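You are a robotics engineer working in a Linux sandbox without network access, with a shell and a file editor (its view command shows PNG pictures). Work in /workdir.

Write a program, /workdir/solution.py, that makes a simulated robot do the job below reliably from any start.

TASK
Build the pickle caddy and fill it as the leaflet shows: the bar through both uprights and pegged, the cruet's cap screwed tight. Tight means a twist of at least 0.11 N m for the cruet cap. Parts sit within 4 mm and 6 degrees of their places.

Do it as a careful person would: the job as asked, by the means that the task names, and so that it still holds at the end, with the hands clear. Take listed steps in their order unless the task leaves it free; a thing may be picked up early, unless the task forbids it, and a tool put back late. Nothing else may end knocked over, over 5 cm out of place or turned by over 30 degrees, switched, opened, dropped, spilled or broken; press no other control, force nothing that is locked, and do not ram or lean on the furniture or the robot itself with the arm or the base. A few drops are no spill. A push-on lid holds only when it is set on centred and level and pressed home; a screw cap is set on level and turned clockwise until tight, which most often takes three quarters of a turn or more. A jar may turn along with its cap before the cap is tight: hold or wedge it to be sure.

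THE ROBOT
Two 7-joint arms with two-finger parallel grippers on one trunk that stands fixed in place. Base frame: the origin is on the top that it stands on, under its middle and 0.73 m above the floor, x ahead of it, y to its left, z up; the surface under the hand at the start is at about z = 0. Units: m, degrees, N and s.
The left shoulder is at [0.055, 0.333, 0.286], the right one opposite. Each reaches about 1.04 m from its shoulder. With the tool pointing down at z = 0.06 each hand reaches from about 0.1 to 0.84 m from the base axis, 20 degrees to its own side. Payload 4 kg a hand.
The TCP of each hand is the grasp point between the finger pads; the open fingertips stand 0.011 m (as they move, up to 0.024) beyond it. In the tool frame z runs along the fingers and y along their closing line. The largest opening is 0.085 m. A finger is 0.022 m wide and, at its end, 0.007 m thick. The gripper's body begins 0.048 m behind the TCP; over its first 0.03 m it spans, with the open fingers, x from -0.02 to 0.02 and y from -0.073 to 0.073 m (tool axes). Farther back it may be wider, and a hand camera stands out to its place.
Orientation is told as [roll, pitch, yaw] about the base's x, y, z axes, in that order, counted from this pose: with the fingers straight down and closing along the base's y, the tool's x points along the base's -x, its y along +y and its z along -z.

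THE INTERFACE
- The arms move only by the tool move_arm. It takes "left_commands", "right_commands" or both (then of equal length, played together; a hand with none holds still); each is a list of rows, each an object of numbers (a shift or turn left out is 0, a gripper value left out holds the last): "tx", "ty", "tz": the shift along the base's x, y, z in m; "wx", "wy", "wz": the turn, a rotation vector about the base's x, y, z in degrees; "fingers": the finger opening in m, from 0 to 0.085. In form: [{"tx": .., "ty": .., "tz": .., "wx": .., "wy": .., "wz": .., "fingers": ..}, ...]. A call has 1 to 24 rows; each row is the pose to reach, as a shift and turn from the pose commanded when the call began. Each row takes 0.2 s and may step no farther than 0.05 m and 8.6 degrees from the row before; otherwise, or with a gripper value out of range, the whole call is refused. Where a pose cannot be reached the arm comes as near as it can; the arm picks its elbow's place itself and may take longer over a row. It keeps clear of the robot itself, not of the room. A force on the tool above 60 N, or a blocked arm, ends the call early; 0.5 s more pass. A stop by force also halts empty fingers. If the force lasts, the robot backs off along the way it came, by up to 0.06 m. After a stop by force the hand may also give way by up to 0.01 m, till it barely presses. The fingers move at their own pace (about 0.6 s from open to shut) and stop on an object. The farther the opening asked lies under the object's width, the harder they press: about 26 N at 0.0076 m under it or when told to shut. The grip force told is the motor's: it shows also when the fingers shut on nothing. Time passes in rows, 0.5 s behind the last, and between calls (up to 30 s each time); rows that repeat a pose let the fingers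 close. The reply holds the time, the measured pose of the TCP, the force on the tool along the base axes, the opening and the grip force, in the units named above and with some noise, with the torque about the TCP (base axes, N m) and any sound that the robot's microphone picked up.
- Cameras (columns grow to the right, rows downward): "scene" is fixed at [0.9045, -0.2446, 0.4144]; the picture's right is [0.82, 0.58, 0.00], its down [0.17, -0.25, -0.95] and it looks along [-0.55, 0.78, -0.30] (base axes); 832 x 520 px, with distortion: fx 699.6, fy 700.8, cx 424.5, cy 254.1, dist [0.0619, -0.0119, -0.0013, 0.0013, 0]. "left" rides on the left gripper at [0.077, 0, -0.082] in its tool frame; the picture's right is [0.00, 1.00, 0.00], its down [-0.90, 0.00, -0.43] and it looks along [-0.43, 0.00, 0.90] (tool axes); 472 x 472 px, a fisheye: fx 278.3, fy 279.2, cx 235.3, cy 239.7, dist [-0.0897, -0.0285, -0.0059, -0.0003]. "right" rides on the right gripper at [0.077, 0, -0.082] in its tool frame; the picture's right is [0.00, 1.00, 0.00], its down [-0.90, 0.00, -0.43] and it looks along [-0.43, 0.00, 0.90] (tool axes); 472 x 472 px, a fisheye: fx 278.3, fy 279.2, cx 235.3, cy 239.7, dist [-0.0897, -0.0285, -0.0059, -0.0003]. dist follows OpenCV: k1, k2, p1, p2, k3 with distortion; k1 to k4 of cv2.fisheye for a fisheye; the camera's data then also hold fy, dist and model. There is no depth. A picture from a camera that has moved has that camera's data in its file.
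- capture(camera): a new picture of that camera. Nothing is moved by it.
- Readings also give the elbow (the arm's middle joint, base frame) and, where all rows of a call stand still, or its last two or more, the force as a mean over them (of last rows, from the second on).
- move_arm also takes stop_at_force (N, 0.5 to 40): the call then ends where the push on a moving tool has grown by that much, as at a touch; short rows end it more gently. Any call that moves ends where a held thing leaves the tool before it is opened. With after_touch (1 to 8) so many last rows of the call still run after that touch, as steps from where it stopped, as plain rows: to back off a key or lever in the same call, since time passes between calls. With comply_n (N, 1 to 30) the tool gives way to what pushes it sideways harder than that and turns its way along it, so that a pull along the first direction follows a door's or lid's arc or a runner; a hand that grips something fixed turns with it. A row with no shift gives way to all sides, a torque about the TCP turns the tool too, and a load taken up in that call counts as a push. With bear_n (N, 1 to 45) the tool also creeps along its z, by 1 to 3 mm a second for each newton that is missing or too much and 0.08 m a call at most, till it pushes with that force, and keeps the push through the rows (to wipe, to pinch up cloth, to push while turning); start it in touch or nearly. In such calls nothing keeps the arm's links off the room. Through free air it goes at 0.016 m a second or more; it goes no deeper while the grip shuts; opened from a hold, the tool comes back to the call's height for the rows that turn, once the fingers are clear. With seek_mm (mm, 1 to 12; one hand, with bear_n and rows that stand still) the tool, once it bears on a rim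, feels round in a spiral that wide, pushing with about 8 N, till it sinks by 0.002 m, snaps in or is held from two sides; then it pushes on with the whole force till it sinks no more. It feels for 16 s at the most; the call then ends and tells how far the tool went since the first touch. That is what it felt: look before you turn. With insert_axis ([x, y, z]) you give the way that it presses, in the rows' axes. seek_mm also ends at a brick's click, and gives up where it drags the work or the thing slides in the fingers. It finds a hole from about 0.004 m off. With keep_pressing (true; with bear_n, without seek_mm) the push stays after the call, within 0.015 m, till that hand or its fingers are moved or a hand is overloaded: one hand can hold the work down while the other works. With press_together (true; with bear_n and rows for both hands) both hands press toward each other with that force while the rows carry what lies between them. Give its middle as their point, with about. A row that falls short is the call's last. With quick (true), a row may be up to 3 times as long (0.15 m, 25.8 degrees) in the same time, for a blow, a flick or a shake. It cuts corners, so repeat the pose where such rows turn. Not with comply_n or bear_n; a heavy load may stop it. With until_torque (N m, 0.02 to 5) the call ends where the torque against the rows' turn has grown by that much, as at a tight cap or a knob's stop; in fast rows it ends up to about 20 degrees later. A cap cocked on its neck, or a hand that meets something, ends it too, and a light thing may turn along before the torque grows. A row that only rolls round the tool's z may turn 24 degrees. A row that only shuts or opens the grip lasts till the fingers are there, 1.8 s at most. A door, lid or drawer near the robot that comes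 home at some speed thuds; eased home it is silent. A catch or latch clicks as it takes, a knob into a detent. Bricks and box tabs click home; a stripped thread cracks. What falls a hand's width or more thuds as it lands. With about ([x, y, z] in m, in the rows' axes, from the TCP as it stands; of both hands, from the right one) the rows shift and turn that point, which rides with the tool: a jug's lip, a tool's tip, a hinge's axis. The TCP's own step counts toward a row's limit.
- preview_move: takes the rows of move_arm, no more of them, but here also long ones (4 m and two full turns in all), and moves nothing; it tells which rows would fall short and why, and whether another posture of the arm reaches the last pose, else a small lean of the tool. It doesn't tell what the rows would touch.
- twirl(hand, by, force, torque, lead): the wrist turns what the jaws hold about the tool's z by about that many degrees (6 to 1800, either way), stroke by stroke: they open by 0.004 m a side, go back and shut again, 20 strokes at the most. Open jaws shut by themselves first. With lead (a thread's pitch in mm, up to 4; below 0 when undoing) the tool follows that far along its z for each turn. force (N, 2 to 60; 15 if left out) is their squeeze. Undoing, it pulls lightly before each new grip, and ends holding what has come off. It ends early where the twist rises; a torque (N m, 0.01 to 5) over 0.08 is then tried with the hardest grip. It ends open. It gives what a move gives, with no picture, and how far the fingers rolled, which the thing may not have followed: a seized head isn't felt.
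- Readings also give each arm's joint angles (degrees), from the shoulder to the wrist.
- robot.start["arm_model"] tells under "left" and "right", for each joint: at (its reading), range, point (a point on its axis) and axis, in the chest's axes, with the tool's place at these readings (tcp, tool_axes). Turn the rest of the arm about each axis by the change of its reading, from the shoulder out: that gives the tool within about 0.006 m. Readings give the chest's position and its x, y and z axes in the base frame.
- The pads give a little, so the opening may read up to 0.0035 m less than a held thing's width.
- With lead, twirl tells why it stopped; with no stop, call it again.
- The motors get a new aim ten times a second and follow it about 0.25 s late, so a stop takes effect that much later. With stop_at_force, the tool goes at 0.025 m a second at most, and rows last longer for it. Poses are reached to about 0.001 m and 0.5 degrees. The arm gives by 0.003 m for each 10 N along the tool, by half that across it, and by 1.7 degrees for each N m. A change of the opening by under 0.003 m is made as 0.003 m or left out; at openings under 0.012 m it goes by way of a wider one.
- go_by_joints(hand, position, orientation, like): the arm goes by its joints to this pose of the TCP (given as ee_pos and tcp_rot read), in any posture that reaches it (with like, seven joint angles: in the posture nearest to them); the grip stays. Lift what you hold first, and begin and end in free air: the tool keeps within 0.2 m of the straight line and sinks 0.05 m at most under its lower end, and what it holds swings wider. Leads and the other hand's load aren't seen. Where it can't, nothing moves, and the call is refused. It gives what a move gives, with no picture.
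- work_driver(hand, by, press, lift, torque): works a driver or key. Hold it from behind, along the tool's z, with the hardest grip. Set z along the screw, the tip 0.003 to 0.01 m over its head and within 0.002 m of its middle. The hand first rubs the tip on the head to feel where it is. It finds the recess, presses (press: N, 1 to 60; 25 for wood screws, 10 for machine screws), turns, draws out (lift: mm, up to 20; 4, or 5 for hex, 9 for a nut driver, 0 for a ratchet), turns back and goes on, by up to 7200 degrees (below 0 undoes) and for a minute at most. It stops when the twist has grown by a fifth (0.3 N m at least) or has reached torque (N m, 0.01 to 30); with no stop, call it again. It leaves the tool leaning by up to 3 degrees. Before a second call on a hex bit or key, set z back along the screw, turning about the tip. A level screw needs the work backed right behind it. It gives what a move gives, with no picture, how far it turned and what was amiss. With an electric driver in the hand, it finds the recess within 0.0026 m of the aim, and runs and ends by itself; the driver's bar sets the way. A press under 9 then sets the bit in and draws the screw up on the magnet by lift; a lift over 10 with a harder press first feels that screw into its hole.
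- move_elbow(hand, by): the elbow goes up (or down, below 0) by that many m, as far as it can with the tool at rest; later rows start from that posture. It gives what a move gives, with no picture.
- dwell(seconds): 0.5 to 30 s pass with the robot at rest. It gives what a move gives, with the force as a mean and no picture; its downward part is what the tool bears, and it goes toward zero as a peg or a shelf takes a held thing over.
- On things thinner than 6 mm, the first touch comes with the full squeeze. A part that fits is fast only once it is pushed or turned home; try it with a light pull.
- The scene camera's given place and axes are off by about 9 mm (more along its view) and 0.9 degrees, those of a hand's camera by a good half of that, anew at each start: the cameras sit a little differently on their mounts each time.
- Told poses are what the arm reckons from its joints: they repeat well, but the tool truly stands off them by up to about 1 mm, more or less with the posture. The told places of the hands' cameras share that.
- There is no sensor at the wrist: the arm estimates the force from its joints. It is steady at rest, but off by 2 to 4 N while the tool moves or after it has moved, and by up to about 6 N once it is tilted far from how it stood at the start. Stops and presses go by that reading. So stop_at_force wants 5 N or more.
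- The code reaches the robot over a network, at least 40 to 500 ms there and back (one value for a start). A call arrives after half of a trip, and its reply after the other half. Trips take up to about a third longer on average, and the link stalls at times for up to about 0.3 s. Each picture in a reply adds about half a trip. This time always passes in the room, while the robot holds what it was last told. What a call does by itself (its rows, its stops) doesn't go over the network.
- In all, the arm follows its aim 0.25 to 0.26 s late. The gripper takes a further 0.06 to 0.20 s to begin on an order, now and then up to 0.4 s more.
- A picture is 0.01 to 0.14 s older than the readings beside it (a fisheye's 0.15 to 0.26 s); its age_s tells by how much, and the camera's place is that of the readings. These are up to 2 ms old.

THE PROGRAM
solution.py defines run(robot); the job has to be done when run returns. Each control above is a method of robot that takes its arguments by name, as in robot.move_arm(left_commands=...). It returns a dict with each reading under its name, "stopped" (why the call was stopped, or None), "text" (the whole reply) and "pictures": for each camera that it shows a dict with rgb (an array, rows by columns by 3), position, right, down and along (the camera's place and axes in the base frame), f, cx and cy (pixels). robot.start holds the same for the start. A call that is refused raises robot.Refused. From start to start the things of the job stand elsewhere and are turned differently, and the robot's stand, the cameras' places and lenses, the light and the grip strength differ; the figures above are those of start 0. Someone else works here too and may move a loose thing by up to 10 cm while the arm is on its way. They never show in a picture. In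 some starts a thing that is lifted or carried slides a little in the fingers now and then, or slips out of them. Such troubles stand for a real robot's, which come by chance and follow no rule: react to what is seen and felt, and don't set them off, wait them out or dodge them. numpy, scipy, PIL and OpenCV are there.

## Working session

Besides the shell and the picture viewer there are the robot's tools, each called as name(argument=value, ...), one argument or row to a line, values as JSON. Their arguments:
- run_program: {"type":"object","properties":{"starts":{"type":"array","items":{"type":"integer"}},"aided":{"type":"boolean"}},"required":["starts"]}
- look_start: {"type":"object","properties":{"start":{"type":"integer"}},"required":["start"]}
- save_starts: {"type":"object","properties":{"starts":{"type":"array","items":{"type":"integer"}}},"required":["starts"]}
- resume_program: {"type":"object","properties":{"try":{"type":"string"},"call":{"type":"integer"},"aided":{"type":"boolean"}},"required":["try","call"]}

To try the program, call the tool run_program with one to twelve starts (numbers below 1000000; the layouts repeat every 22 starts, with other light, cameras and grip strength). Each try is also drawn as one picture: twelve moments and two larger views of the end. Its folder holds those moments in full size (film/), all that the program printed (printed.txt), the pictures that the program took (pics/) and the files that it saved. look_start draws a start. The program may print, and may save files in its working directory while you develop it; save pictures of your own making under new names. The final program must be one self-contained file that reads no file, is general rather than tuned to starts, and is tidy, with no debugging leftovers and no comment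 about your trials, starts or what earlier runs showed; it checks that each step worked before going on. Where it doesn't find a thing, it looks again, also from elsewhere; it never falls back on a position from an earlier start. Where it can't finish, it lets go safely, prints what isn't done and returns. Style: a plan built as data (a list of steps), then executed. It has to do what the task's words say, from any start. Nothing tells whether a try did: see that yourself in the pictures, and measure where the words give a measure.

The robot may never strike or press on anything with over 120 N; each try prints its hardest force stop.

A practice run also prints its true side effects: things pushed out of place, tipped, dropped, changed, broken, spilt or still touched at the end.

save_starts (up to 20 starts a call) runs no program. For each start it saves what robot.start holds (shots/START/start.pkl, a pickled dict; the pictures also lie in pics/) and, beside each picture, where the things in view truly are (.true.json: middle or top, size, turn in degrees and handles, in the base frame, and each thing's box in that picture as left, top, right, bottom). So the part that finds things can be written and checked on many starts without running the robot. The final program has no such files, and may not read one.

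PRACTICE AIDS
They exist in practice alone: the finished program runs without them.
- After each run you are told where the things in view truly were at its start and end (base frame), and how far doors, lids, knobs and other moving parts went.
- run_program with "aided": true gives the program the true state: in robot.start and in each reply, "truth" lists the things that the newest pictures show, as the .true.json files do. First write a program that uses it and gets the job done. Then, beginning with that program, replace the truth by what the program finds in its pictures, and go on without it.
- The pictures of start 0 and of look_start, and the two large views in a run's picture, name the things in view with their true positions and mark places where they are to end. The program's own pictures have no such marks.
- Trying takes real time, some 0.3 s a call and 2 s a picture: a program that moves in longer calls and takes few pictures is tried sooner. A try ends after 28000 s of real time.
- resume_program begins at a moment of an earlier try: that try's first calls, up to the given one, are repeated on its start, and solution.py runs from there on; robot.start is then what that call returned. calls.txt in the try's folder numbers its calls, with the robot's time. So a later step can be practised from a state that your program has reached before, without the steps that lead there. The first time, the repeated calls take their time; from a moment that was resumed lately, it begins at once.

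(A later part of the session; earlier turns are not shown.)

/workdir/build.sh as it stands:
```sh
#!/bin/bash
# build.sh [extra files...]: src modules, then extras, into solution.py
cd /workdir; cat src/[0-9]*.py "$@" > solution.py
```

```bash
cd /workdir && ./build.sh dev/trace.py && python3 -c "import solution; print('ok')" && wc -l src/*.py solution.py && cat src/10_geometry.py src/20_parts.py
```

```text
ok
   260 src/10_geometry.py
    88 src/20_parts.py
   130 src/30_views.py
   150 src/35_fit.py
   210 src/40_find.py
    99 src/50_arm.py
   201 src/55_plan.py
   123 src/58_hand.py
   306 src/60_work.py
   370 src/70_steps.py
  2035 solution.py
  3972 total
"""Builds the pickle caddy with the left arm and fills it as its leaflet shows.

The parts are found by fitting their known shapes to pictures of the hand camera. The job is
the list PLAN at the end of this file; each step is planned, carried out and checked in turn.
Lengths are in metres and angles in radians, but for tables that say otherwise.
"""
import functools
import itertools
from dataclasses import dataclass, field, replace

import cv2
import numpy as np
from scipy.spatial.transform import Rotation

MM = 0.001
DEG = np.pi / 180
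X, Y, Z = np.eye(3)


class Trouble(Exception):
    """An attempt at a step did not work out."""


# ---------------------------------------------------------------- geometry

def norm(v):
    return np.sqrt(np.einsum("...i,...i", v, v))


def unit(v):
    v = np.asarray(v, float)
    return v / np.maximum(norm(v)[..., None], 1e-12)


def turn(vector):
    return Rotation.from_rotvec(vector).as_matrix()


def turn_vector(rotation):
    return Rotation.from_matrix(rotation).as_rotvec()


def swing(a, b):
    """The smallest rotation that takes direction a to direction b."""
    axis = np.cross(a, b)
    if norm(axis) < 1e-9:
        axis = np.cross(a, X if abs(a[0]) < 0.9 else Y)
    return turn(unit(axis) * angle_between(a, b))


def angle_between(a, b):
    return np.arctan2(norm(np.cross(a, b)), np.dot(a, b))


def wrap(angle):
    return (angle + np.pi) % (2 * np.pi) - np.pi


def frame(position=(0, 0, 0), rotation=None):
    pose = np.eye(4)
    pose[:3, 3] = position
    if rotation is not None:
        pose[:3, :3] = rotation
    return pose


def inverse(pose):
    return frame(-pose[:3, 3] @ pose[:3, :3], pose[:3, :3].T)


def carry(pose, points):
    """Points given in the pose's axes, told in the outer axes."""
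    return points @ pose[:3, :3].T + pose[:3, 3]


def local(pose, points):
    """Points given in the outer axes, told in the pose's axes."""
    return (points - pose[:3, 3]) @ pose[:3, :3]


def shifted(pose, shift):
    return frame(pose[:3, 3] + shift, pose[:3, :3])


def turned(pose, rotation, about):
    return frame(about + rotation @ (pose[:3, 3] - about), rotation @ pose[:3, :3])


def heading(direction):
    return np.arctan2(direction[1], direction[0])


def level(angle):
    return np.array([np.cos(angle), np.sin(angle), 0.0])


def tilt_of(pose):
    return angle_between(pose[:3, 2], Z)


def spread(low, high, step):
    """Evenly spaced middles of the pieces into which low..high is cut."""
    count = max(1, int(np.ceil((high - low) / step)))
    return low + (np.arange(count) + 0.5) * (high - low) / count


# ---------------------------------------------------------------- solids

class Solid:
    """A shape with a bounding box (low, high), a signed distance, skin points and edges."""
    low = high = skin = None
    round = False

    @property
    def middle(self):
        return (self.low + self.high) / 2

    @property
    def radius(self):
        return norm(self.high - self.low) / 2

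    def cuts(self, starts, directions, near, far, depth=0.15 * MM):
        """Which rays pass through the solid between the distances near and far."""
        slopes = np.where(np.abs(directions) < 1e-9, 1e-9, directions)
        a, b = (self.low + depth - starts) / slopes, (self.high - depth - starts) / slopes
        enter = np.maximum(np.minimum(a, b).max(axis=1), near)
        leave = np.minimum(np.maximum(a, b).min(axis=1), far)
        hit = leave > enter
        if hit.any():
            steps = enter[hit, None] + (leave - enter)[hit, None] * spread(0, 1, 1 / 24)
            points = starts[hit, None] + steps[..., None] * directions[hit, None]
            hit[hit] = self.distance(points).min(axis=1) < -depth
        return hit


class Lathe(Solid):
    """A solid of revolution about z; its profile (radius, height in mm) runs from foot to top."""
    round = True
    CELL, BORDER = 0.25 * MM, 10 * MM

    def __init__(self, profile):
        self.profile = np.array(profile, float) * MM
        radius, height = self.profile.max(axis=0)
        self.low, self.high = np.array([-radius, -radius, 0]), np.array([radius, radius, height])
        runs = np.diff(self.profile, axis=0)
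        self.normals = unit(np.c_[runs[:, 1], -runs[:, 0]])
        self.table = self._distance_table(radius, height)
        rings = [a + t * run for a, run in zip(self.profile, runs)
                 for t in np.r_[0, spread(0, 1, 5 * MM / norm(run))]]
        self.skin = np.vstack([self._ring(r, z, 5 * MM)[0] for r, z in rings])

    def _distance_table(self, radius, height):
        r, z = np.meshgrid(np.arange(0, radius + self.BORDER, self.CELL),
                           np.arange(-self.BORDER, height + self.BORDER, self.CELL), indexing="ij")
        grid = np.stack([r, z], axis=-1)
        nearest, inside = np.full(r.shape, np.inf), np.zeros(r.shape, bool)
        for a, b in zip(self.profile, self.profile[1:]):
            t = np.clip((grid - a) @ (b - a) / ((b - a) @ (b - a)), 0, 1)
            nearest = np.minimum(nearest, norm(grid - a - t[..., None] * (b - a)))
            if a[1] != b[1]:
                crossing = a[0] + (z - a[1]) * (b[0] - a[0]) / (b[1] - a[1])
                inside ^= ((a[1] > z) != (b[1] > z)) & (r < crossing)
        return np.where(inside, -nearest, nearest)

    @staticmethod
    def _ring(r, z, step):
        angles = spread(0, 2 * np.pi, min(step / max(r, MM), 30 * DEG))
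        outward = np.c_[np.cos(angles), np.sin(angles), 0 * angles]
        return r * outward + z * Z, outward

    def distance(self, points):
        r = np.hypot(points[..., 0], points[..., 1]) / self.CELL
        z = (points[..., 2] + self.BORDER) / self.CELL
        i, j = np.minimum(r, self.table.shape[0] - 1), np.clip(z, 0, self.table.shape[1] - 1)
        beyond = np.hypot(r - i, z - j) * self.CELL
        near = self.table[np.rint(i).astype(int), np.rint(j).astype(int)]
        return np.where(beyond > 0, np.maximum(near + 0.7 * beyond, beyond + self.BORDER * 0.9), near)

    def edges(self, eye, step):
        """Points and tangents of the rims and outlines that face the eye."""
        points, tangents = [], []
        for (r, z), before, after in zip(self.profile[1:-1], self.normals, self.normals[1:]):
            if before[0] * after[1] - before[1] * after[0] <= 0:
                continue
            ring, outward = self._ring(r, z, step)
            sight = np.c_[np.sum((eye - ring) * outward, axis=1), eye[2] - ring[:, 2]]
            first, second = sight @ before > 0, sight @ after > 0
            keep = (first | second) if before @ after < 0.6 else (first != second)
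            points.append(ring[keep])
            tangents.append(np.cross(Z, outward[keep]))
        for a, b, (out, up) in zip(self.profile, self.profile[1:], self.normals):
            grazing = (a[0] - up * (eye[2] - a[1]) / max(out, 1e-6)) / max(norm(eye[:2]), 1e-6)
            if out < 0.1 or abs(grazing) >= 1:
                continue
            along = a + spread(0, 1, step / norm(b - a))[:, None] * (b - a)
            for side in (-1, 1):
                outward = level(heading(eye) + side * np.arccos(grazing))
                points.append(along[:, :1] * outward + along[:, 1:] * Z)
                tangents.append(np.tile(unit((b - a)[0] * outward + (b - a)[1] * Z), (len(along), 1)))
        return np.vstack(points), np.vstack(tangents)


def box_distance(points, low, high):
    gap = np.maximum(low - points, points - high)
    return np.sqrt(np.square(np.maximum(gap, 0)).sum(axis=-1)) + np.minimum(gap.max(axis=-1), 0)


class Blocks(Solid):
    """Boxes (x0, x1, y0, y1, z0, z1) less box holes and upright bores (x, y, r, floor), in mm."""

    def __init__(self, boxes, holes=(), bores=(), outlined=True):
        self.boxes = [np.reshape(b, (3, 2)).T * MM for b in boxes]
        self.holes = [np.reshape(b, (3, 2)).T * MM for b in holes]
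        self.bores = np.reshape(bores, (-1, 4)) * MM
        self.low = np.min([b[0] for b in self.boxes], axis=0)
        self.high = np.max([b[1] for b in self.boxes], axis=0)
        if outlined:
            self.lines = self._outer_edges()
            self.skin = self._skin()

    def distance(self, points):
        d = np.min([box_distance(points, *b) for b in self.boxes], axis=0)
        for hole in self.holes:
            d = np.maximum(d, -box_distance(points, *hole))
        for x, y, r, floor in self.bores:
            wall = r - np.hypot(points[..., 0] - x, points[..., 1] - y)
            d = np.maximum(d, np.minimum(wall, points[..., 2] - floor))
        return d

    def _outer_edges(self):
        points, tangents = [], []
        holes = [np.clip(hole, self.low, self.high) for hole in self.holes]
        for box, axis, i, j in itertools.product(self.boxes + holes, range(3), (0, 1), (0, 1)):
            u, v = (axis + 1) % 3, (axis + 2) % 3
            line = np.zeros((len(spread(*box[:, axis], MM)), 3))
            line[:, axis], line[:, u], line[:, v] = spread(*box[:, axis], MM), box[i, u], box[j, v]
            filled = sum(self.distance(line + 0.2 * MM * (a * np.eye(3)[u] + b * np.eye(3)[v])) < 0
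                         for a in (-1, 1) for b in (-1, 1))
            points.append(line[filled == 1])
            tangents.append(np.tile(np.eye(3)[axis], (len(points[-1]), 1)))
        for x, y, r, _ in self.bores:
            ring, outward = Lathe._ring(r, self.high[2], MM)
            points.append(ring + (x, y, 0))
            tangents.append(np.cross(Z, outward))
        return np.vstack(points), np.vstack(tangents)

    def _skin(self):
        step = max(4 * MM, self.radius / 14)
        points = [self.lines[0][::int(step / MM)]]
        for box, axis, side in itertools.product(self.boxes, range(3), (0, 1)):
            ticks = [box[side:side + 1, k] if k == axis else spread(*box[:, k], step) for k in range(3)]
            face = np.array(list(itertools.product(*ticks)))
            points.append(face[np.abs(self.distance(face)) < 1e-6])
        return np.vstack(points)

    def edges(self, eye, step):
        every = max(1, int(round(step / MM)))
        return self.lines[0][every // 2::every], self.lines[1][every // 2::every]


# ---------------------------------------------------------------- the parts (sizes in mm)

BOARD_TOP = 12 * MM
WELLS = {"cruet": (-36, 36, 23.7, 6), "shaker": (36, 36, 17.7, 6),
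         "white crock": (-36, -35, 28.7, 6), "blue crock": (36, -35, 28.7, 6)}
SLOT_X, PEG_X, WINDOW_Z = 88, 100, 124.5

BASE = Blocks([(-105, 105, -75, 75, 0, 24)],
              [(x - 5.3, x + 5.3, -18.3, 18.3, 6, 30) for x in (-SLOT_X, SLOT_X)], list(WELLS.values()))
UPRIGHT = Blocks([(-5, 5, -28, 28, 18, 146), (-5, 5, -18, 18, 0, 18)],
                 [(-9, 9, -8.5, 8.5, WINDOW_Z - 8.5, WINDOW_Z + 8.5)])
PEG = Blocks([(-3.5, 3.5, -12, 12, 22, 52), (-3.5, 3.5, -3.5, 3.5, 0, 22)])
BAR = Blocks([(-122, 122, -8, 8, -8, 8), (-125, 125, -6.3, 6.3, -6.3, 6.3)],
             [(x - 4.1, x + 4.1, -4.1, 4.1, -12, 12) for x in (-PEG_X, PEG_X)])
CROCK = Lathe([(0, 0), (28, 0), (28, 52), (24.5, 52), (24.5, 30), (0, 30)])
LID = Lathe([(0, 0), (24.5, 0), (24.5, 6), (28, 7.3), (28, 8.5), (14, 12), (7.8, 12), (7.8, 22), (6.2, 26), (0, 26)])
CRUET = Lathe([(0, 0), (23, 0), (23, 50), (14, 60), (10.6, 60), (10.6, 74), (8, 74), (8, 73), (0, 73)])
CAP = Lathe([(0, 12), (12, 12), (12, 0), (16, 0), (16, 14), (14, 17), (9, 19), (3.5, 20), (2.5, 28), (0, 28)])
SHAKER = Lathe([(0, 0), (17, 0), (17, 56.5), (17.3, 56.5), (17.3, 59.5), (17, 59.5), (17, 78), (13, 78),
                (13, 80), (0, 80)])
TABLE = Blocks([(-3000, 0, -1500, 1500, -30, 0)], outlined=False)
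BOARD = Blocks([(-150, 150, -360, 360, 0, 12)])
LEAFLET = Blocks([(-328, 0, -210, 210, -2, 0)])
LEAFLET_SLOPE = 54 * DEG
LEAFLET_STAND = Blocks([(-328, 0, -210, 210, -190, 0)])
COLUMN = Lathe([(0, 0), (50, 0), (50, 330), (0, 330)])
RACKS = {UPRIGHT: Blocks([(-11, 11, -24, 24, 0, 16)]), PEG: Blocks([(-9, 9, -9, 9, 0, 18)])}

# Spots whose paint tells which way round a part lies: the point, the way it faces, and the paint.
MARKS = {SHAKER: [((x, y, z), facing, paint) for x, y in ((9, 0), (-9, 0), (0, 9), (0, -9), (0, 0))
                  for z, facing, paint in ((80, Z, "red"), (0, -Z, "yellow dark"))],
         BAR: [(x * X + 8 * facing, facing, paint) for x in (-PEG_X, PEG_X)
               for facing, paint in ((Z, "dark"), (-Z, "dark"), (Y, "teak"), (-Y, "teak"))]}


@dataclass(eq=False)
class Thing:
    """Something in the room, with the pose at which it is believed to be."""
    name: str
    solid: Solid
    paint: str = None
    pose: np.ndarray = None

    @property
    def centre(self):
        return carry(self.pose, self.solid.middle)

    def distance(self, points):
        return self.solid.distance(local(self.pose, points))

    def at(self, pose):
        return Thing(self.name, self.solid, self.paint, pose)


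PARTS = {"base": (BASE, "wood"), "upright 1": (UPRIGHT, "wood"), "upright 2": (UPRIGHT, "wood"),
         "bar": (BAR, "teak"), "shaker": (SHAKER, "yellow red"), "cruet": (CRUET, "brown"),
         "blue crock": (CROCK, "blue red"), "blue lid": (LID, "blue"),
         "white crock": (CROCK, "cream white"), "white lid": (LID, "white"),
         "peg 1": (PEG, "red"), "peg 2": (PEG, "red"), "cap": (CAP, "red")}


# ---------------------------------------------------------------- the hand (tool axes, mm)

CAMERA_PLACE = np.array([77, 0, -82]) * MM


def fingertip(opening):
    """How far the fingertips stand beyond the TCP."""
    return np.sqrt((57 * MM) ** 2 - (opening / 2 - 4.9 * MM) ** 2) - 32.3 * MM


def hand_boxes(opening):
    """The hand as boxes: first the two pads and the two fingers, then links, body, cameras and wrist."""
    half, tip = opening / 2 / MM, fingertip(opening) / MM
    knuckle_y, knuckle_z = np.interp(half, (0, 25, 42.5), (63, 69, 69)), np.interp(half, (0, 42.5), (-63, -92))
    one_side = [(-11, 11, half, half + 7, tip - 38, tip), (-11, 11, half + 7, half + 13, tip - 38, tip - 5),
                (-15, 15, half + 1, half + 20, tip - 45, tip - 36), (-15, 15, half + 1, half + 33, tip - 54, tip - 42)]
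    for t in (0.17, 0.5, 0.83):
        z = tip - 50 + t * (knuckle_z - tip + 50)
        outer = half + 33 + min(1, t + 0.17) * (knuckle_y - half - 33)
        inner = max(0, half + 1 - (t + 0.17) * half * 1.1)
        one_side.append((-19, 19, inner, max(outer, half + 33), z - 9, z + 9))
    both = [b for x0, x1, y0, y1, z0, z1 in one_side for b in ((x0, x1, y0, y1, z0, z1), (x0, x1, -y1, -y0, z0, z1))]
    return both + [(-17, 17, -30, 30, -100, -48), (-36, 36, -38, 38, -165, -98), (-56, -30, -20, 20, -122, -82),
                   (62, 98, -14, 14, -118, -82), (35, 76, -46, 46, -168, -130), (-44, 44, -44, 44, -250, -165),
                   (-60, 60, -60, 60, -370, -250)]
```

```bash
cd /workdir && cat src/30_views.py src/35_fit.py
```

```text
# ---------------------------------------------------------------- pictures

def ramp(value, zero, one):
    return np.clip((value - zero) / (one - zero), 0, 1)


def band(value, a, b, c, d):
    return ramp(value, a, b) * ramp(value, d, c)


PAINTS = {
    "red": lambda hue, sat, light: band(hue, -22, -12, 9, 14) * ramp(sat, 0.35, 0.55) * ramp(light, 0.12, 0.25),
    "brown": lambda hue, sat, light: band(hue, 2, 9, 28, 36) * ramp(sat, 0.2, 0.36) * band(light, 0.04, 0.1, 0.75, 0.95),
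    "teak": lambda hue, sat, light: band(hue, 8, 14, 30, 35) * ramp(sat, 0.28, 0.42) * ramp(light, 0.15, 0.3),
    "wood": lambda hue, sat, light: band(hue, 24, 31, 62, 72) * band(sat, 0.1, 0.2, 0.74, 0.86) * ramp(light, 0.2, 0.35),
    "yellow": lambda hue, sat, light: band(hue, 28, 36, 60, 70) * ramp(sat, 0.58, 0.72) * ramp(light, 0.15, 0.3),
    "blue": lambda hue, sat, light: band(hue, -165, -152, -122, -108) * ramp(sat, 0.25, 0.42) * ramp(light, 0.05, 0.12),
    "cream": lambda hue, sat, light: band(hue, 10, 28, 65, 90) * band(sat, 0.03, 0.07, 0.26, 0.34) * ramp(light, 0.3, 0.5),
    "white": lambda hue, sat, light: ramp(sat, 0.18, 0.11) * ramp(light, 0.85, 1.2),
    "grey": lambda hue, sat, light: ramp(sat, 0.4, 0.25),
    "dark": lambda hue, sat, light: ramp(light, 0.45, 0.25),
    "black": lambda hue, sat, light: ramp(sat, 0.45, 0.3) * ramp(light, 0.75, 0.55),
}


class Mount:
    """How the hand camera truly sits, against where it is told to sit."""

    def __init__(self):
        self.offset = np.eye(4)


class View:
    """One picture of the hand camera."""

    def __init__(self, picture, tool, opening, mount):
        axes = Rotation.from_matrix(np.array([picture["right"], picture["down"], picture["along"]]).T)
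        self.told, self.mount, self.tool = frame(picture["position"], axes.as_matrix()), mount, tool
        self.focal = np.array([picture["f"], picture["fy"]])
        self.middle = np.array([picture["cx"], picture["cy"]])
        self.lens = np.r_[1, picture["dist"]]
        boxes = hand_boxes(opening)
        self.hand = [Thing("hand", Blocks(part, outlined=False), pose=tool)
                     for part in (boxes[0:4:2], boxes[1:4:2], boxes[4:14:2], boxes[5:14:2], boxes[14:15])]
        self.rgb = np.asarray(picture["rgb"], np.uint8)
        smooth = cv2.GaussianBlur(self.rgb.astype(np.float32), (0, 0), 0.7)
        smooth = smooth / self._table_colour(smooth)
        hue, sat, light = cv2.split(cv2.cvtColor(smooth, cv2.COLOR_RGB2HSV))
        self.tones = (hue + 180) % 360 - 180, sat, light
        red, green, blue = cv2.split(smooth)
        self.shades = cv2.merge([(red + green + blue) / 3, 0.8 * (red - green), 0.6 * (green - blue)])
        self._paints = {}
        self.past_hand = np.ones(self.rgb.shape[:2], np.float32)
        for box in boxes[:15]:
            corners = np.array(list(itertools.product(*np.reshape(box, (3, 2))))) * MM
            cv2.fillConvexPoly(self.past_hand, self.hull(carry(tool, corners)), 0)
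        self.past_hand = cv2.erode(self.past_hand, np.ones((15, 15)))

    @staticmethod
    def _table_colour(image):
        pixels = image[:image.shape[0] * 2 // 3:3, ::3].reshape(-1, 3)
        top = pixels.max(axis=1)
        grey = pixels[(top - pixels.min(axis=1) < 0.2 * top) & (top > 110) & (top < 250)]
        if len(grey) < 100:
            return np.full(3, 200, np.float32)
        cast = np.median(grey / grey.mean(axis=1, keepdims=True), axis=0)
        return (cast * max(160, np.percentile(grey.mean(axis=1), 65))).astype(np.float32)

    @property
    def pose(self):
        return self.told @ self.mount.offset

    @property
    def eye(self):
        return self.pose[:3, 3]

    def paint(self, names):
        """For each pixel, how well its colour suits one of those paints."""
        if names not in self._paints:
            suits = np.max([PAINTS[name](*self.tones) for name in names.split()], axis=0)
            self._paints[names] = suits.astype(np.float32)
        return self._paints[names]

    def _bend(self, angle):
        return angle * np.polynomial.polynomial.polyval(angle * angle, self.lens)

    def lens_pixels(self, seen):
        off_axis = np.maximum(np.hypot(seen[..., 0], seen[..., 1]), 1e-9)
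        angle = np.arctan2(off_axis, seen[..., 2])
        bent = self._bend(np.minimum(angle, 1.15)) + np.maximum(angle - 1.15, 0)
        return seen[..., :2] * (bent / off_axis)[..., None] * self.focal + self.middle

    def pixels(self, points):
        return self.lens_pixels(local(self.pose, points))

    def hull(self, points):
        return cv2.convexHull(np.rint(self.pixels(points)).astype(np.int32))

    def rays(self, pixels):
        flat = (np.asarray(pixels, float) - self.middle) / self.focal
        angles = np.linspace(0, 1.15, 200)
        angle = np.interp(norm(flat), self._bend(angles), angles)[..., None]
        return np.concatenate([unit(flat) * np.sin(angle), np.cos(angle)], axis=-1) @ self.pose[:3, :3].T

    def table_x(self):
        """For each pixel, the x at which its ray meets the table's level."""
        rays = self.rays(np.indices(self.rgb.shape[1::-1]).T)
        return self.eye[0] - rays[..., 0] * self.eye[2] / np.minimum(rays[..., 2], -0.05)

    def shows(self, pixels):
        size = np.array(self.rgb.shape[1::-1])
        return np.all((pixels > 4) & (pixels < size - 5), axis=-1) & (norm((pixels - self.middle) / self.focal) < 0.88)

    def hidden(self, points, things, margin=0.0):
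        """Which points lie behind one of the things, or within the margin of doing so."""
        result = np.zeros(len(points), bool)
        for thing in things:
            starts, eye = local(thing.pose, points), local(thing.pose, self.eye)
            result |= thing.solid.cuts(starts, unit(eye - starts), MM + 2 * margin, norm(eye - starts), 0.15 * MM - margin)
        return result


def sample(image, pixels):
    """The image's values at an array of pixel positions."""
    flat = np.asarray(pixels, np.float32).reshape(-1, pixels.shape[-2], 2)
    values = cv2.remap(image, flat, None, cv2.INTER_LINEAR, borderMode=cv2.BORDER_REPLICATE)
    return values.reshape(pixels.shape[:-1] + image.shape[2:])


# ---------------------------------------------------------------- fitting shapes to pictures

MOST_SWELL = 0.8


class Outline:
    """The edges of a thing that one view should show."""

    def __init__(self, view, thing, others=()):
        self.view, self.thing = view, thing
        eye = local(thing.pose, view.eye)
        pixel = norm(eye - thing.solid.middle) / view.focal[0]
        points, tangents = thing.solid.edges(eye, max(MM, 2 * pixel, thing.solid.radius / 70))
        for things, margin in (([], 0), ([thing], 0), (view.hand, 1.2 * MM), (others, 0.5 * MM + pixel)):
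            placed = carry(thing.pose, points)
            keep = ~view.hidden(placed, things, margin) if things else view.shows(view.pixels(placed))
            points, tangents = points[keep], tangents[keep]
        sight = unit(points - eye)
        across = np.cross(tangents, sight)
        keep = norm(across) > 0.25
        self.points, sight, across = points[keep], sight[keep], unit(across[keep])
        ahead, behind = (thing.solid.cuts(self.points + side * 1.5 * pixel * across, sight, -1, 1) for side in (1, -1))
        self.rim = ahead != behind
        self.outward = np.where((ahead & ~behind)[:, None], -across, across)
        self.swell = 0.0

    def __len__(self):
        return len(self.points)

    def search(self, reach):
        """Looks for each point's edge within so many pixels; keeps its place and how clear it is."""
        view, pose = self.view, self.thing.pose
        pixels = view.pixels(carry(pose, self.points))
        self.normals = unit(view.pixels(carry(pose, self.points + MM * self.outward)) - pixels)
        pixels = pixels + self.swell * self.rim[:, None] * self.normals
        steps = np.arange(-reach - 3, reach + 3.1, 0.5)
        lines = pixels[:, None] + steps[:, None] * self.normals[:, None]
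        beside = self.normals[:, None, ::-1] * (0.8, -0.8)
        shades = (sample(view.shades, lines + beside) + sample(view.shades, lines - beside)) / 2
        slope = norm(shades[:, 2:] - shades[:, :-2])
        strength = slope[:, 5:-5]
        peaks = (strength >= slope[:, 4:-6]) & (strength > slope[:, 6:-4])
        paint = sample(view.paint(self.thing.paint), lines)
        within, beyond = (paint[:, :-12] + paint[:, 2:-10]) / 2, (paint[:, 12:] + paint[:, 10:-2]) / 2
        suits = np.where(self.rim[:, None], within * (1 - 0.55 * beyond), 0.7 * np.maximum(within, beyond))
        clear = peaks * strength ** 2 / (strength ** 2 + 0.025 ** 2) * (0.2 + 0.8 * suits)
        favour = (0.6 + 0.4 * strength / (strength + 0.1)) * np.exp(-0.7 * (steps[6:-6] / reach) ** 2)
        rows, best = np.arange(len(self)), np.argmax(clear * favour, axis=1)
        a, b, c = (slope[rows, best + 5 + k] for k in (-1, 0, 1))
        self.offsets = steps[best + 6] + 0.25 * np.clip((c - a) / np.maximum(2 * b - a - c, 1e-9), -2, 2)
        self.found = pixels + self.offsets[:, None] * self.normals
        self.clear = clear[rows, best]

    def equations(self, spread_px):
        """Weighted misses, and how they change with the thing's pose, its rim's swell and the camera's mount."""
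        view, camera = self.view, self.view.pose
        placed = carry(self.thing.pose, self.points)
        seen = local(camera, placed)
        pixels = view.lens_pixels(seen)
        slopes = np.stack([np.sum((view.lens_pixels(seen + 1e-5 * axis) - pixels) * self.normals, axis=1) / 1e-5
                           for axis in (X, Y, Z)], axis=1)
        misses = np.sum((self.found - pixels) * self.normals, axis=1) - self.swell * self.rim
        weights = np.sqrt(self.clear / (1 + (misses / spread_px) ** 2) ** 2)
        outer = slopes @ camera[:3, :3].T
        changes = np.c_[outer, np.cross(placed - self.thing.centre, outer), self.rim, -slopes, -np.cross(seen, slopes)]
        return weights * misses, weights[:, None] * changes


@dataclass
class Belief:
    """How far a thing may lie from a pose: shifts (mm) of its middle or of a pivot, and turns (degrees)."""
    pose: np.ndarray
    shifts: tuple = (20, 20, 20)
    turns: tuple = (30, 30, 30)
    axes: np.ndarray = field(default_factory=lambda: np.eye(3))
    pivot: np.ndarray = None

    def equations(self, thing):
        pivot = carry(self.pose, thing.solid.middle) if self.pivot is None else self.pivot
        moved = carry(thing.pose, local(self.pose, pivot))
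        misses = np.r_[pivot - moved, turn_vector(self.pose[:3, :3] @ thing.pose[:3, :3].T)]
        changes = np.eye(6)
        changes[:3, 3:] = np.cross(np.eye(3), moved - thing.centre).T
        leeway = np.r_[np.multiply(self.shifts, MM), np.multiply(self.turns, DEG)]
        weights = np.kron(np.eye(2), self.axes.T) / leeway[:, None]
        return weights @ misses, weights @ changes


def fit(thing, views, belief=None, others=(), reaches=(6, 4, 2.5, 2), mount=None):
    """Moves the thing (and the mount, if given) till its edges lie on those in the views.

    Glare makes a bright thing look a little larger than it is, so its rim may swell or shrink.
    """
    belief, swell = belief or Belief(thing.pose), 0.0
    for number, reach in enumerate(reaches):
        if number == 0 or reaches[number - 1] > 2.6:
            outlines = [o for o in (Outline(view, thing, others) for view in views) if len(o) > 3]
        for outline in outlines:
            outline.swell = swell
            outline.search(reach)
        for _ in range(2):
            misses, changes = belief.equations(thing)
            equations = [(misses, np.c_[changes, np.zeros((6, 7))]), ([-swell * reach], reach * np.eye(13)[6:7])]
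            equations += [outline.equations(0.45 * reach) for outline in outlines]
            if mount is not None:
                leeway = np.repeat([5 * MM, DEG], 3)
                equations.append((-np.r_[mount.offset[:3, 3], turn_vector(mount.offset[:3, :3])] / leeway,
                                  np.eye(13)[7:] / leeway[:, None]))
            misses, changes = (np.concatenate(part) for part in zip(*equations))
            step = np.linalg.lstsq(changes[:, :7 if mount is None else 13], misses, rcond=None)[0]
            thing.pose = shifted(turned(thing.pose, turn(step[3:6]), thing.centre), step[:3])
            swell = float(np.clip(swell + step[6], -MOST_SWELL, MOST_SWELL))
            for outline in outlines:
                outline.swell = swell
            if mount is not None:
                mount.offset = mount.offset @ frame(step[7:10], turn(step[10:]))
    return agreement(outlines)


def agreement(outlines):
    """The share of the outlines' points that lie on a fitting edge; inner edges count less."""
    met, total = 0.0, 8.0
    for outline in outlines:
        outline.search(2)
        weights = np.where(outline.rim, 1.0, 0.35)
        met += np.sum(weights * np.minimum(outline.clear / 0.55, 1) * np.exp(-(outline.offsets / 1.1) ** 2))
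        total += weights.sum()
    return met / total


def marks_facing(thing, eye):
    """The thing's marks that face the eye: where each is, its paint, and how squarely it faces."""
    marks = [(carry(thing.pose, np.multiply(point, MM)), thing.pose[:3, :3] @ facing, paint)
             for point, facing, paint in MARKS.get(thing.solid, ())]
    marks = [(point, paint, facing @ unit(eye - point)) for point, facing, paint in marks]
    return [mark for mark in marks if mark[2] > 0.3]


def wrong_marks(thing, views, others):
    """The share of the thing's marks in sight that do not show their paint."""
    wrong, total = 0.0, 0.1
    for view in views:
        for point, paint, squareness in marks_facing(thing, view.eye):
            pixel = view.pixels(point[None])
            if view.shows(pixel)[0] and not view.hidden(point[None], view.hand + others, MM)[0]:
                wrong += squareness ** 2 * (1 - sample(view.paint(paint), pixel)[0])
                total += squareness ** 2
    return wrong / total
```

```bash
cd /workdir && cat src/40_find.py src/50_arm.py
```

```text
# ---------------------------------------------------------------- finding things

MAP_CELL = 3 * MM


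def ground(points, others):
    """The height of what lies under the points: the table, the board or the base."""
    height = np.zeros(points.shape[:-1])
    for slab in (other for other in others if other.solid in (BOARD, BASE)):
        over = np.all(np.abs(local(slab.pose, points)[..., :2]) < slab.solid.high[:2], axis=-1)
        height[over] = np.maximum(height[over], slab.pose[2, 3] + slab.solid.high[2])
    return height


def settled(solid, rotations, spot, others):
    """For each rotation, the pose in which the solid touches the ground with its middle over the spot."""
    middle = solid.skin.mean(axis=0)
    points = np.einsum("kij,nj->kni", rotations, solid.skin - middle) + (spot[0], spot[1], 0)
    heights = (ground(points, others) - points[..., 2]).max(axis=1)
    return [frame((spot[0], spot[1], z) - rotation @ middle, rotation) for z, rotation in zip(heights, rotations)]


def plain_rests(solid):
    """The poses in which a solid stands or lies on the board."""
    if solid in (BOARD, LEAFLET):
        return [frame(rotation=turn((solid is LEAFLET) * LEAFLET_SLOPE * Y))]
    rotations = [np.eye(3)]
    if solid in (CRUET, SHAKER, UPRIGHT, PEG):
        rotations.append(turn(90 * DEG * Y))
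    return [shifted(pose, BOARD_TOP * Z) for pose in settled(solid, np.array(rotations), (0, 0), [])]


def round_rests(solid, spot, others):
    """The poses in which a round solid over that spot tips no further."""
    poses = []
    for yaw in spread(0, np.pi, 18 * DEG):
        rotations = Rotation.from_rotvec(np.radians(np.arange(0, 360, 6))[:, None] * level(yaw)).as_matrix()
        ring = settled(solid, rotations, spot, others)
        heights = np.array([carry(pose, solid.skin.mean(axis=0))[2] for pose in ring])
        lowest = np.min([np.roll(heights, k) for k in (-2, -1, 1, 2)], axis=0)
        poses += [pose for pose, stays in zip(ring, heights < lowest + 0.3 * MM) if stays]
    return poses


def telling_pixels(view, others):
    """The pixels that show neither the hand, nor a known part, nor the floor beyond the table."""
    mask = view.past_hand.copy()
    for other in others:
        if other.solid is TABLE:
            mask *= 1 - view.paint("brown red") * (view.table_x > other.pose[0, 3] - 2 * MM)
        elif other.name in PARTS and other.solid is not BASE and (other.centre - view.eye) @ view.pose[:3, 2] > 50 * MM:
            cv2.fillConvexPoly(mask, view.hull(carry(other.pose, other.solid.skin)), 0)
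    return mask


def paint_map(views, masks, paint, points):
    """How well each point suits the paint, as a mean over the views."""
    total, weight = 0.0, 2.0
    for view, mask in zip(views, masks):
        pixels = view.pixels(points)
        seen = view.shows(pixels) * sample(mask, pixels) / np.maximum(norm(points - view.eye), 0.3) ** 2
        total, weight = total + seen * sample(view.paint(paint), pixels), weight + seen
    return (total / weight).astype(np.float32)


def map_cells(area):
    xs, ys = np.meshgrid(*(np.arange(low, high, MAP_CELL) for low, high in area.T), indexing="ij")
    return np.stack([xs, ys, 0 * xs], axis=-1)


def table_edge(views, board):
    """The x at which the grey of the table ends in front of the board."""
    cells = map_cells(board.centre[:2] + np.array([[0.16, -0.36], [0.4, 0.36]]))
    grey = np.median(paint_map(views, [view.past_hand for view in views], "grey", cells), axis=1)
    return cells[np.argmax(np.cumsum(grey - 0.5)), 0, 0]


def footprint_kernel(points):
    """Weights that reward paint just within the points' hull and punish it just outside."""
    half = int(norm(points).max() / MAP_CELL) + 7
    inside = np.zeros((2 * half + 1, 2 * half + 1), np.uint8)
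    hull = cv2.convexHull(np.rint(16 * (points[:, ::-1] / MAP_CELL + half)).astype(np.int32))
    cv2.fillConvexPoly(inside, hull, 1, shift=4)
    brush = cv2.getStructuringElement(cv2.MORPH_ELLIPSE, (11, 11))
    outer, inner = cv2.dilate(inside, brush) - inside, inside - cv2.erode(inside, brush)
    return (inner / inner.sum() - 0.85 * outer / outer.sum()).astype(np.float32)


def guesses(thing, views, area, others, count):
    """Rough poses at which the paint seen from above suits the thing's footprint, best first."""
    cells, masks = map_cells(area), [telling_pixels(view, others) for view in views]
    solid, found = thing.solid, []
    for rest in plain_rests(solid):
        skin = carry(rest, solid.skin)
        low, high = (0, 12 * MM) if solid is LEAFLET else np.percentile(skin[:, 2], (50, 85))
        image = np.minimum(*(paint_map(views, masks, thing.paint, cells + height * Z) for height in (low, high)))
        outline = skin[(skin[:, 2] > low - 15 * MM) & (skin[:, 2] < high + 15 * MM)]
        step = min(30 * DEG, 8 * MM / norm(outline[:, :2]).max())
        yaws = np.arange(-np.pi / 2, np.pi / 2, step)
        if solid.round and tilt_of(rest) < DEG:
            yaws = yaws[:1]
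        elif solid is LEAFLET:
            yaws = yaws[np.abs(yaws) < 15 * DEG]
        scores = np.array([cv2.filter2D(image, -1, footprint_kernel((outline @ turn(yaw * Z).T)[:, :2]),
                                        borderType=cv2.BORDER_REPLICATE) for yaw in yaws])
        best = scores.max(axis=0)
        for other in (other for other in others if other.solid not in (TABLE, BOARD)):
            near = norm((cells - other.centre)[..., :2]) < other.solid.radius + 30 * MM
            best[near] *= other.distance(cells[near] + low * Z) > 0.7 * solid.high[:2].min()
        for _ in range(count):
            cell = np.unravel_index(best.argmax(), best.shape)
            found.append((best[cell], frame(cells[cell], turn(yaws[scores[:, cell[0], cell[1]].argmax()] * Z)) @ rest))
            best[norm(cells - cells[cell]) < min(solid.radius * 1.3, 60 * MM)] = 0
    found.sort(key=lambda guess: -guess[0])
    return [pose for score, pose in found[:count] if score > max(0.06, 0.4 * found[0][0])]


def best_views(views, point, count=4):
    """The nearest views that show the point."""
    def shows(view):
        pixel = view.pixels(point[None])
        return view.shows(pixel)[0] and sample(view.past_hand, pixel)[0] > 0.5

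    return sorted(filter(shows, views), key=lambda view: norm(view.eye - point))[:count]


def cover(thing, views):
    """How well the thing's silhouettes cover its paint and nothing else."""
    total, points = 0.0, carry(thing.pose, thing.solid.skin[::3])
    for view in views:
        hull = view.hull(points)
        left, top = np.maximum(hull.min(axis=0)[0], 0)
        right, bottom = hull.max(axis=0)[0] + 1
        paint = view.paint(thing.paint)[top:max(bottom, top), left:max(right, left)]
        if paint.size:
            mask = cv2.fillConvexPoly(np.zeros_like(paint), hull - (left, top), 1)
            total += np.sum(mask * (paint - 0.45)) * norm(thing.centre - view.eye) ** 2
    return total


def best_cover(thing, views):
    """The thing's pose, shifted over the ground to where it covers its paint best."""
    pose = thing.pose
    for step in np.array([8, 6, 4, 2.5, 1.5]) * MM:
        nearby = [pose] + [shifted(pose, step * level(angle)) for angle in spread(0, 2 * np.pi, 61 * DEG)]
        pose = max(nearby, key=lambda pose: cover(thing.at(pose), views))
    return pose


def ways_to_lie(thing, views, others, thorough):
    """The poses near the thing's rough one that are worth a close fit."""
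    solid, middle = thing.solid, thing.solid.skin.mean(axis=0)
    spot = carry(thing.pose, middle)
    if solid in (BOARD, LEAFLET):
        return [shifted(thing.pose, aside * MM * Y) for aside in ((0,) if solid is BOARD else range(-100, 101, 20))]
    if not solid.round:
        yaws = (0, 180) if solid is BASE or tilt_of(thing.pose) > DEG else (0, 60, 120) if solid is PEG else (0,)
        rotations = np.array([turn(yaw * DEG * Z) @ thing.pose[:3, :3] for yaw in yaws])
        if solid is BAR:
            rotations = np.array([turn(heading(thing.pose[:3, 0]) * Z) @ turn(roll * DEG * X) for roll in (0, 90)])
        return settled(solid, rotations, spot, [other for other in others if other.solid is BOARD])
    spot = carry(best_cover(thing.at(frame((spot[0], spot[1], ground(spot[None], others)[0]))), views), middle)
    chosen = [frame((spot[0], spot[1], ground(spot[None], others)[0]))]
    rests = sorted(round_rests(solid, spot, others), key=lambda pose: -cover(thing.at(pose), views))
    count, fineness = (20, 0.4 * DEG) if thorough else (2, DEG)
    for low, high, apart in ((5, 45, 12), (45, 110, 50), (110, 181, 40))[:2 if solid in (CROCK, CRUET) else 3]:
        kind = []
        for pose in (pose for pose in rests if low < tilt_of(pose) / DEG < high):
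            if len(kind) < count and all(angle_between(pose[:3, 2], other[:3, 2]) > apart * fineness for other in kind):
                kind.append(pose)
        chosen += kind + [pose @ frame(2 * middle, turn(np.pi * X)) for pose in kind if solid is SHAKER and low == 45]
    return chosen[:1] + [best_cover(thing.at(pose), views) for pose in chosen[1:]]


def at_rest(thing):
    """How far a thing that rests in about this pose may differ from it."""
    if thing.solid in (BASE, BOARD, LEAFLET, BAR):
        return Belief(thing.pose, (20, 20, 0.01), (0.01, 0.01, 10))
    if not thing.solid.round:
        return Belief(thing.pose, (8, 8, 0.2), (0.4, 0.4, 15))
    if tilt_of(thing.pose) < DEG or (abs(tilt_of(thing.pose) - 90 * DEG) < DEG and thing.solid in (CRUET, SHAKER)):
        return Belief(thing.pose, (8, 8, 0.05), (0.02, 0.02, 15))
    return Belief(thing.pose, (8, 8, 1.5), (5, 5, 15))


def match(thing, views, others, thorough=False):
    """Fits the thing from a rough pose, whichever way it lies; tells how well that went, and the pose."""
    reaches = (9, 6, 4, 2.5, 2)
    if thing.solid not in (BASE, BOARD, LEAFLET):
        views, reaches = best_views(views, thing.centre), (6, 4, 2.5, 2)
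    trials = [thing.at(pose) for pose in ways_to_lie(thing, views, others, thorough)]
    results = [(fit(trial, views, at_rest(trial), others, reaches) - 0.25 * wrong_marks(trial, views, others), trial.pose)
               for trial in trials]
    return max(results, key=lambda result: result[0] - 0.04 * (tilt_of(result[1]) > DEG) - 0.03 * tilt_of(result[1]))


def search(thing, views, others, area, count=3, thorough=False):
    """Fits of the thing in the area, as pairs of how well it fits and its pose, best first."""
    results = [match(thing.at(pose), views, others, thorough) for pose in guesses(thing, views, area, others, count)]
    return sorted(results, key=lambda result: -result[0])


def missing(thing, view, others):
    """Whether the view shows none of the thing's paint where the thing should be in plain sight."""
    points = carry(thing.pose, thing.solid.skin[::max(1, len(thing.solid.skin) // 60)])
    points = points[view.shows(view.pixels(points)) & (norm(points - view.eye) < 0.45)]
    pixels = view.pixels(points[~view.hidden(points, view.hand + others, 3 * MM)])
    return len(pixels) > 35 and sample(view.paint(thing.paint), pixels).mean() < 0.1


# ---------------------------------------------------------------- moving an arm

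POINTING_DOWN = np.diag([-1.0, 1.0, -1.0])
WIDE_OPEN = 85 * MM


def tool_axes(yaw, lean=(0, 0, 0)):
    return turn(lean) @ turn(yaw * Z) @ POINTING_DOWN


def backed(tool, distance):
    return shifted(tool, -distance * tool[:3, 2])


def mirrored(pose):
    mirror = np.diag([1, -1, 1, 1])
    return mirror @ pose @ mirror


def gap_between(a, b):
    """The distance and the angle between two poses."""
    return norm(b[:3, 3] - a[:3, 3]), norm(turn_vector(b[:3, :3] @ a[:3, :3].T))


def line(start, end, step=45 * MM, angle=8 * DEG):
    """Poses along the straight way from start (left out) to end."""
    distance, rotation = gap_between(start, end)
    count = max(1, int(np.ceil(max(distance / step, rotation / angle))))
    shift, spin = end[:3, 3] - start[:3, 3], turn_vector(end[:3, :3] @ start[:3, :3].T)
    return [frame(start[:3, 3] + shift * k / count, turn(spin * k / count) @ start[:3, :3])
            for k in range(1, count + 1)]


def rows_through(poses, step=45 * MM, angle=8 * DEG):
    """Evenly paced poses along a chain of poses, the first left out; they halt at its sharp corners."""
    rows, passed = [poses[0]], []
    for pose in (pose for a, b in zip(poses, poses[1:]) for pose in line(a, b, step / 6, angle / 6)):
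        distance, rotation = gap_between(rows[-1], pose)
        chord = unit(pose[:3, 3] - rows[-1][:3, 3])
        cut = max((norm(np.cross(chord, other[:3, 3] - rows[-1][:3, 3])) for other in passed), default=0)
        if distance > step or rotation > angle or cut > 3 * MM:
            rows.append(passed[-1])
            passed = []
        passed.append(pose)
    rows.append(poses[-1])
    paced = []
    for before, row, after in zip(rows, rows[1:], rows[2:]):
        arriving, leaving = row[:3, 3] - before[:3, 3], after[:3, 3] - row[:3, 3]
        sharp = norm(arriving) > 15 * MM and angle_between(arriving, leaving) > 40 * DEG
        paced += [row, row] if sharp else [row]
    return paced + line(rows[-2], rows[-1], 0.4 * step)


class Arm:
    """The readings and the moves of one arm. The right one is told as seen in a mirror, where it is a left one."""

    def __init__(self, robot, side):
        self.robot, self.side = robot, side
        self.signs = np.ones(6) if side == "left" else np.array([1, -1, 1, -1, 1, -1])
        self.note(robot.start)

    def note(self, reply):
        def read(name):
            return np.array(reply[f"{self.side}_{name}"], float)

        shift, spin = np.split(self.signs, 2)
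        rotation = Rotation.from_euler("xyz", spin * read("tcp_rot"), degrees=True).as_matrix()
        self.pose = frame(shift * read("ee_pos"), rotation @ POINTING_DOWN)
        self.force, self.torque = shift * read("wrist_force"), spin * read("torque")
        self.opening, self.stopped = float(read("opening")), reply["stopped"]

    def _commands(self, poses, opening):
        rows = []
        for pose in poses:
            step = np.r_[pose[:3, 3] - self.pose[:3, 3], turn_vector(pose[:3, :3] @ self.pose[:3, :3].T) / DEG]
            rows.append(dict(zip(("tx", "ty", "tz", "wx", "wy", "wz"), map(float, self.signs * step))))
            if opening is not None:
                rows[-1]["fingers"] = float(np.clip(opening, 0, WIDE_OPEN))
        return {f"{self.side}_commands": rows}

    def play(self, poses, opening=None, **options):
        """Plays the poses as rows; tells whether all of them ran."""
        while poses:
            rows, poses = poses[:24], poses[24:]
            self.note(self.robot.move_arm(**self._commands(rows, opening), **options))
            if self.stopped:
                return False
            if poses:
                poses = line(self.pose, poses[0]) + poses[1:]
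        return True

    def move(self, pose, step=45 * MM, opening=None, **options):
        return self.play(line(self.pose, pose, step), opening, **options)

    def set_opening(self, opening):
        self.play([self.pose], opening)

    def rest(self, seconds=0.5):
        self.note(self.robot.dwell(seconds=seconds))
```

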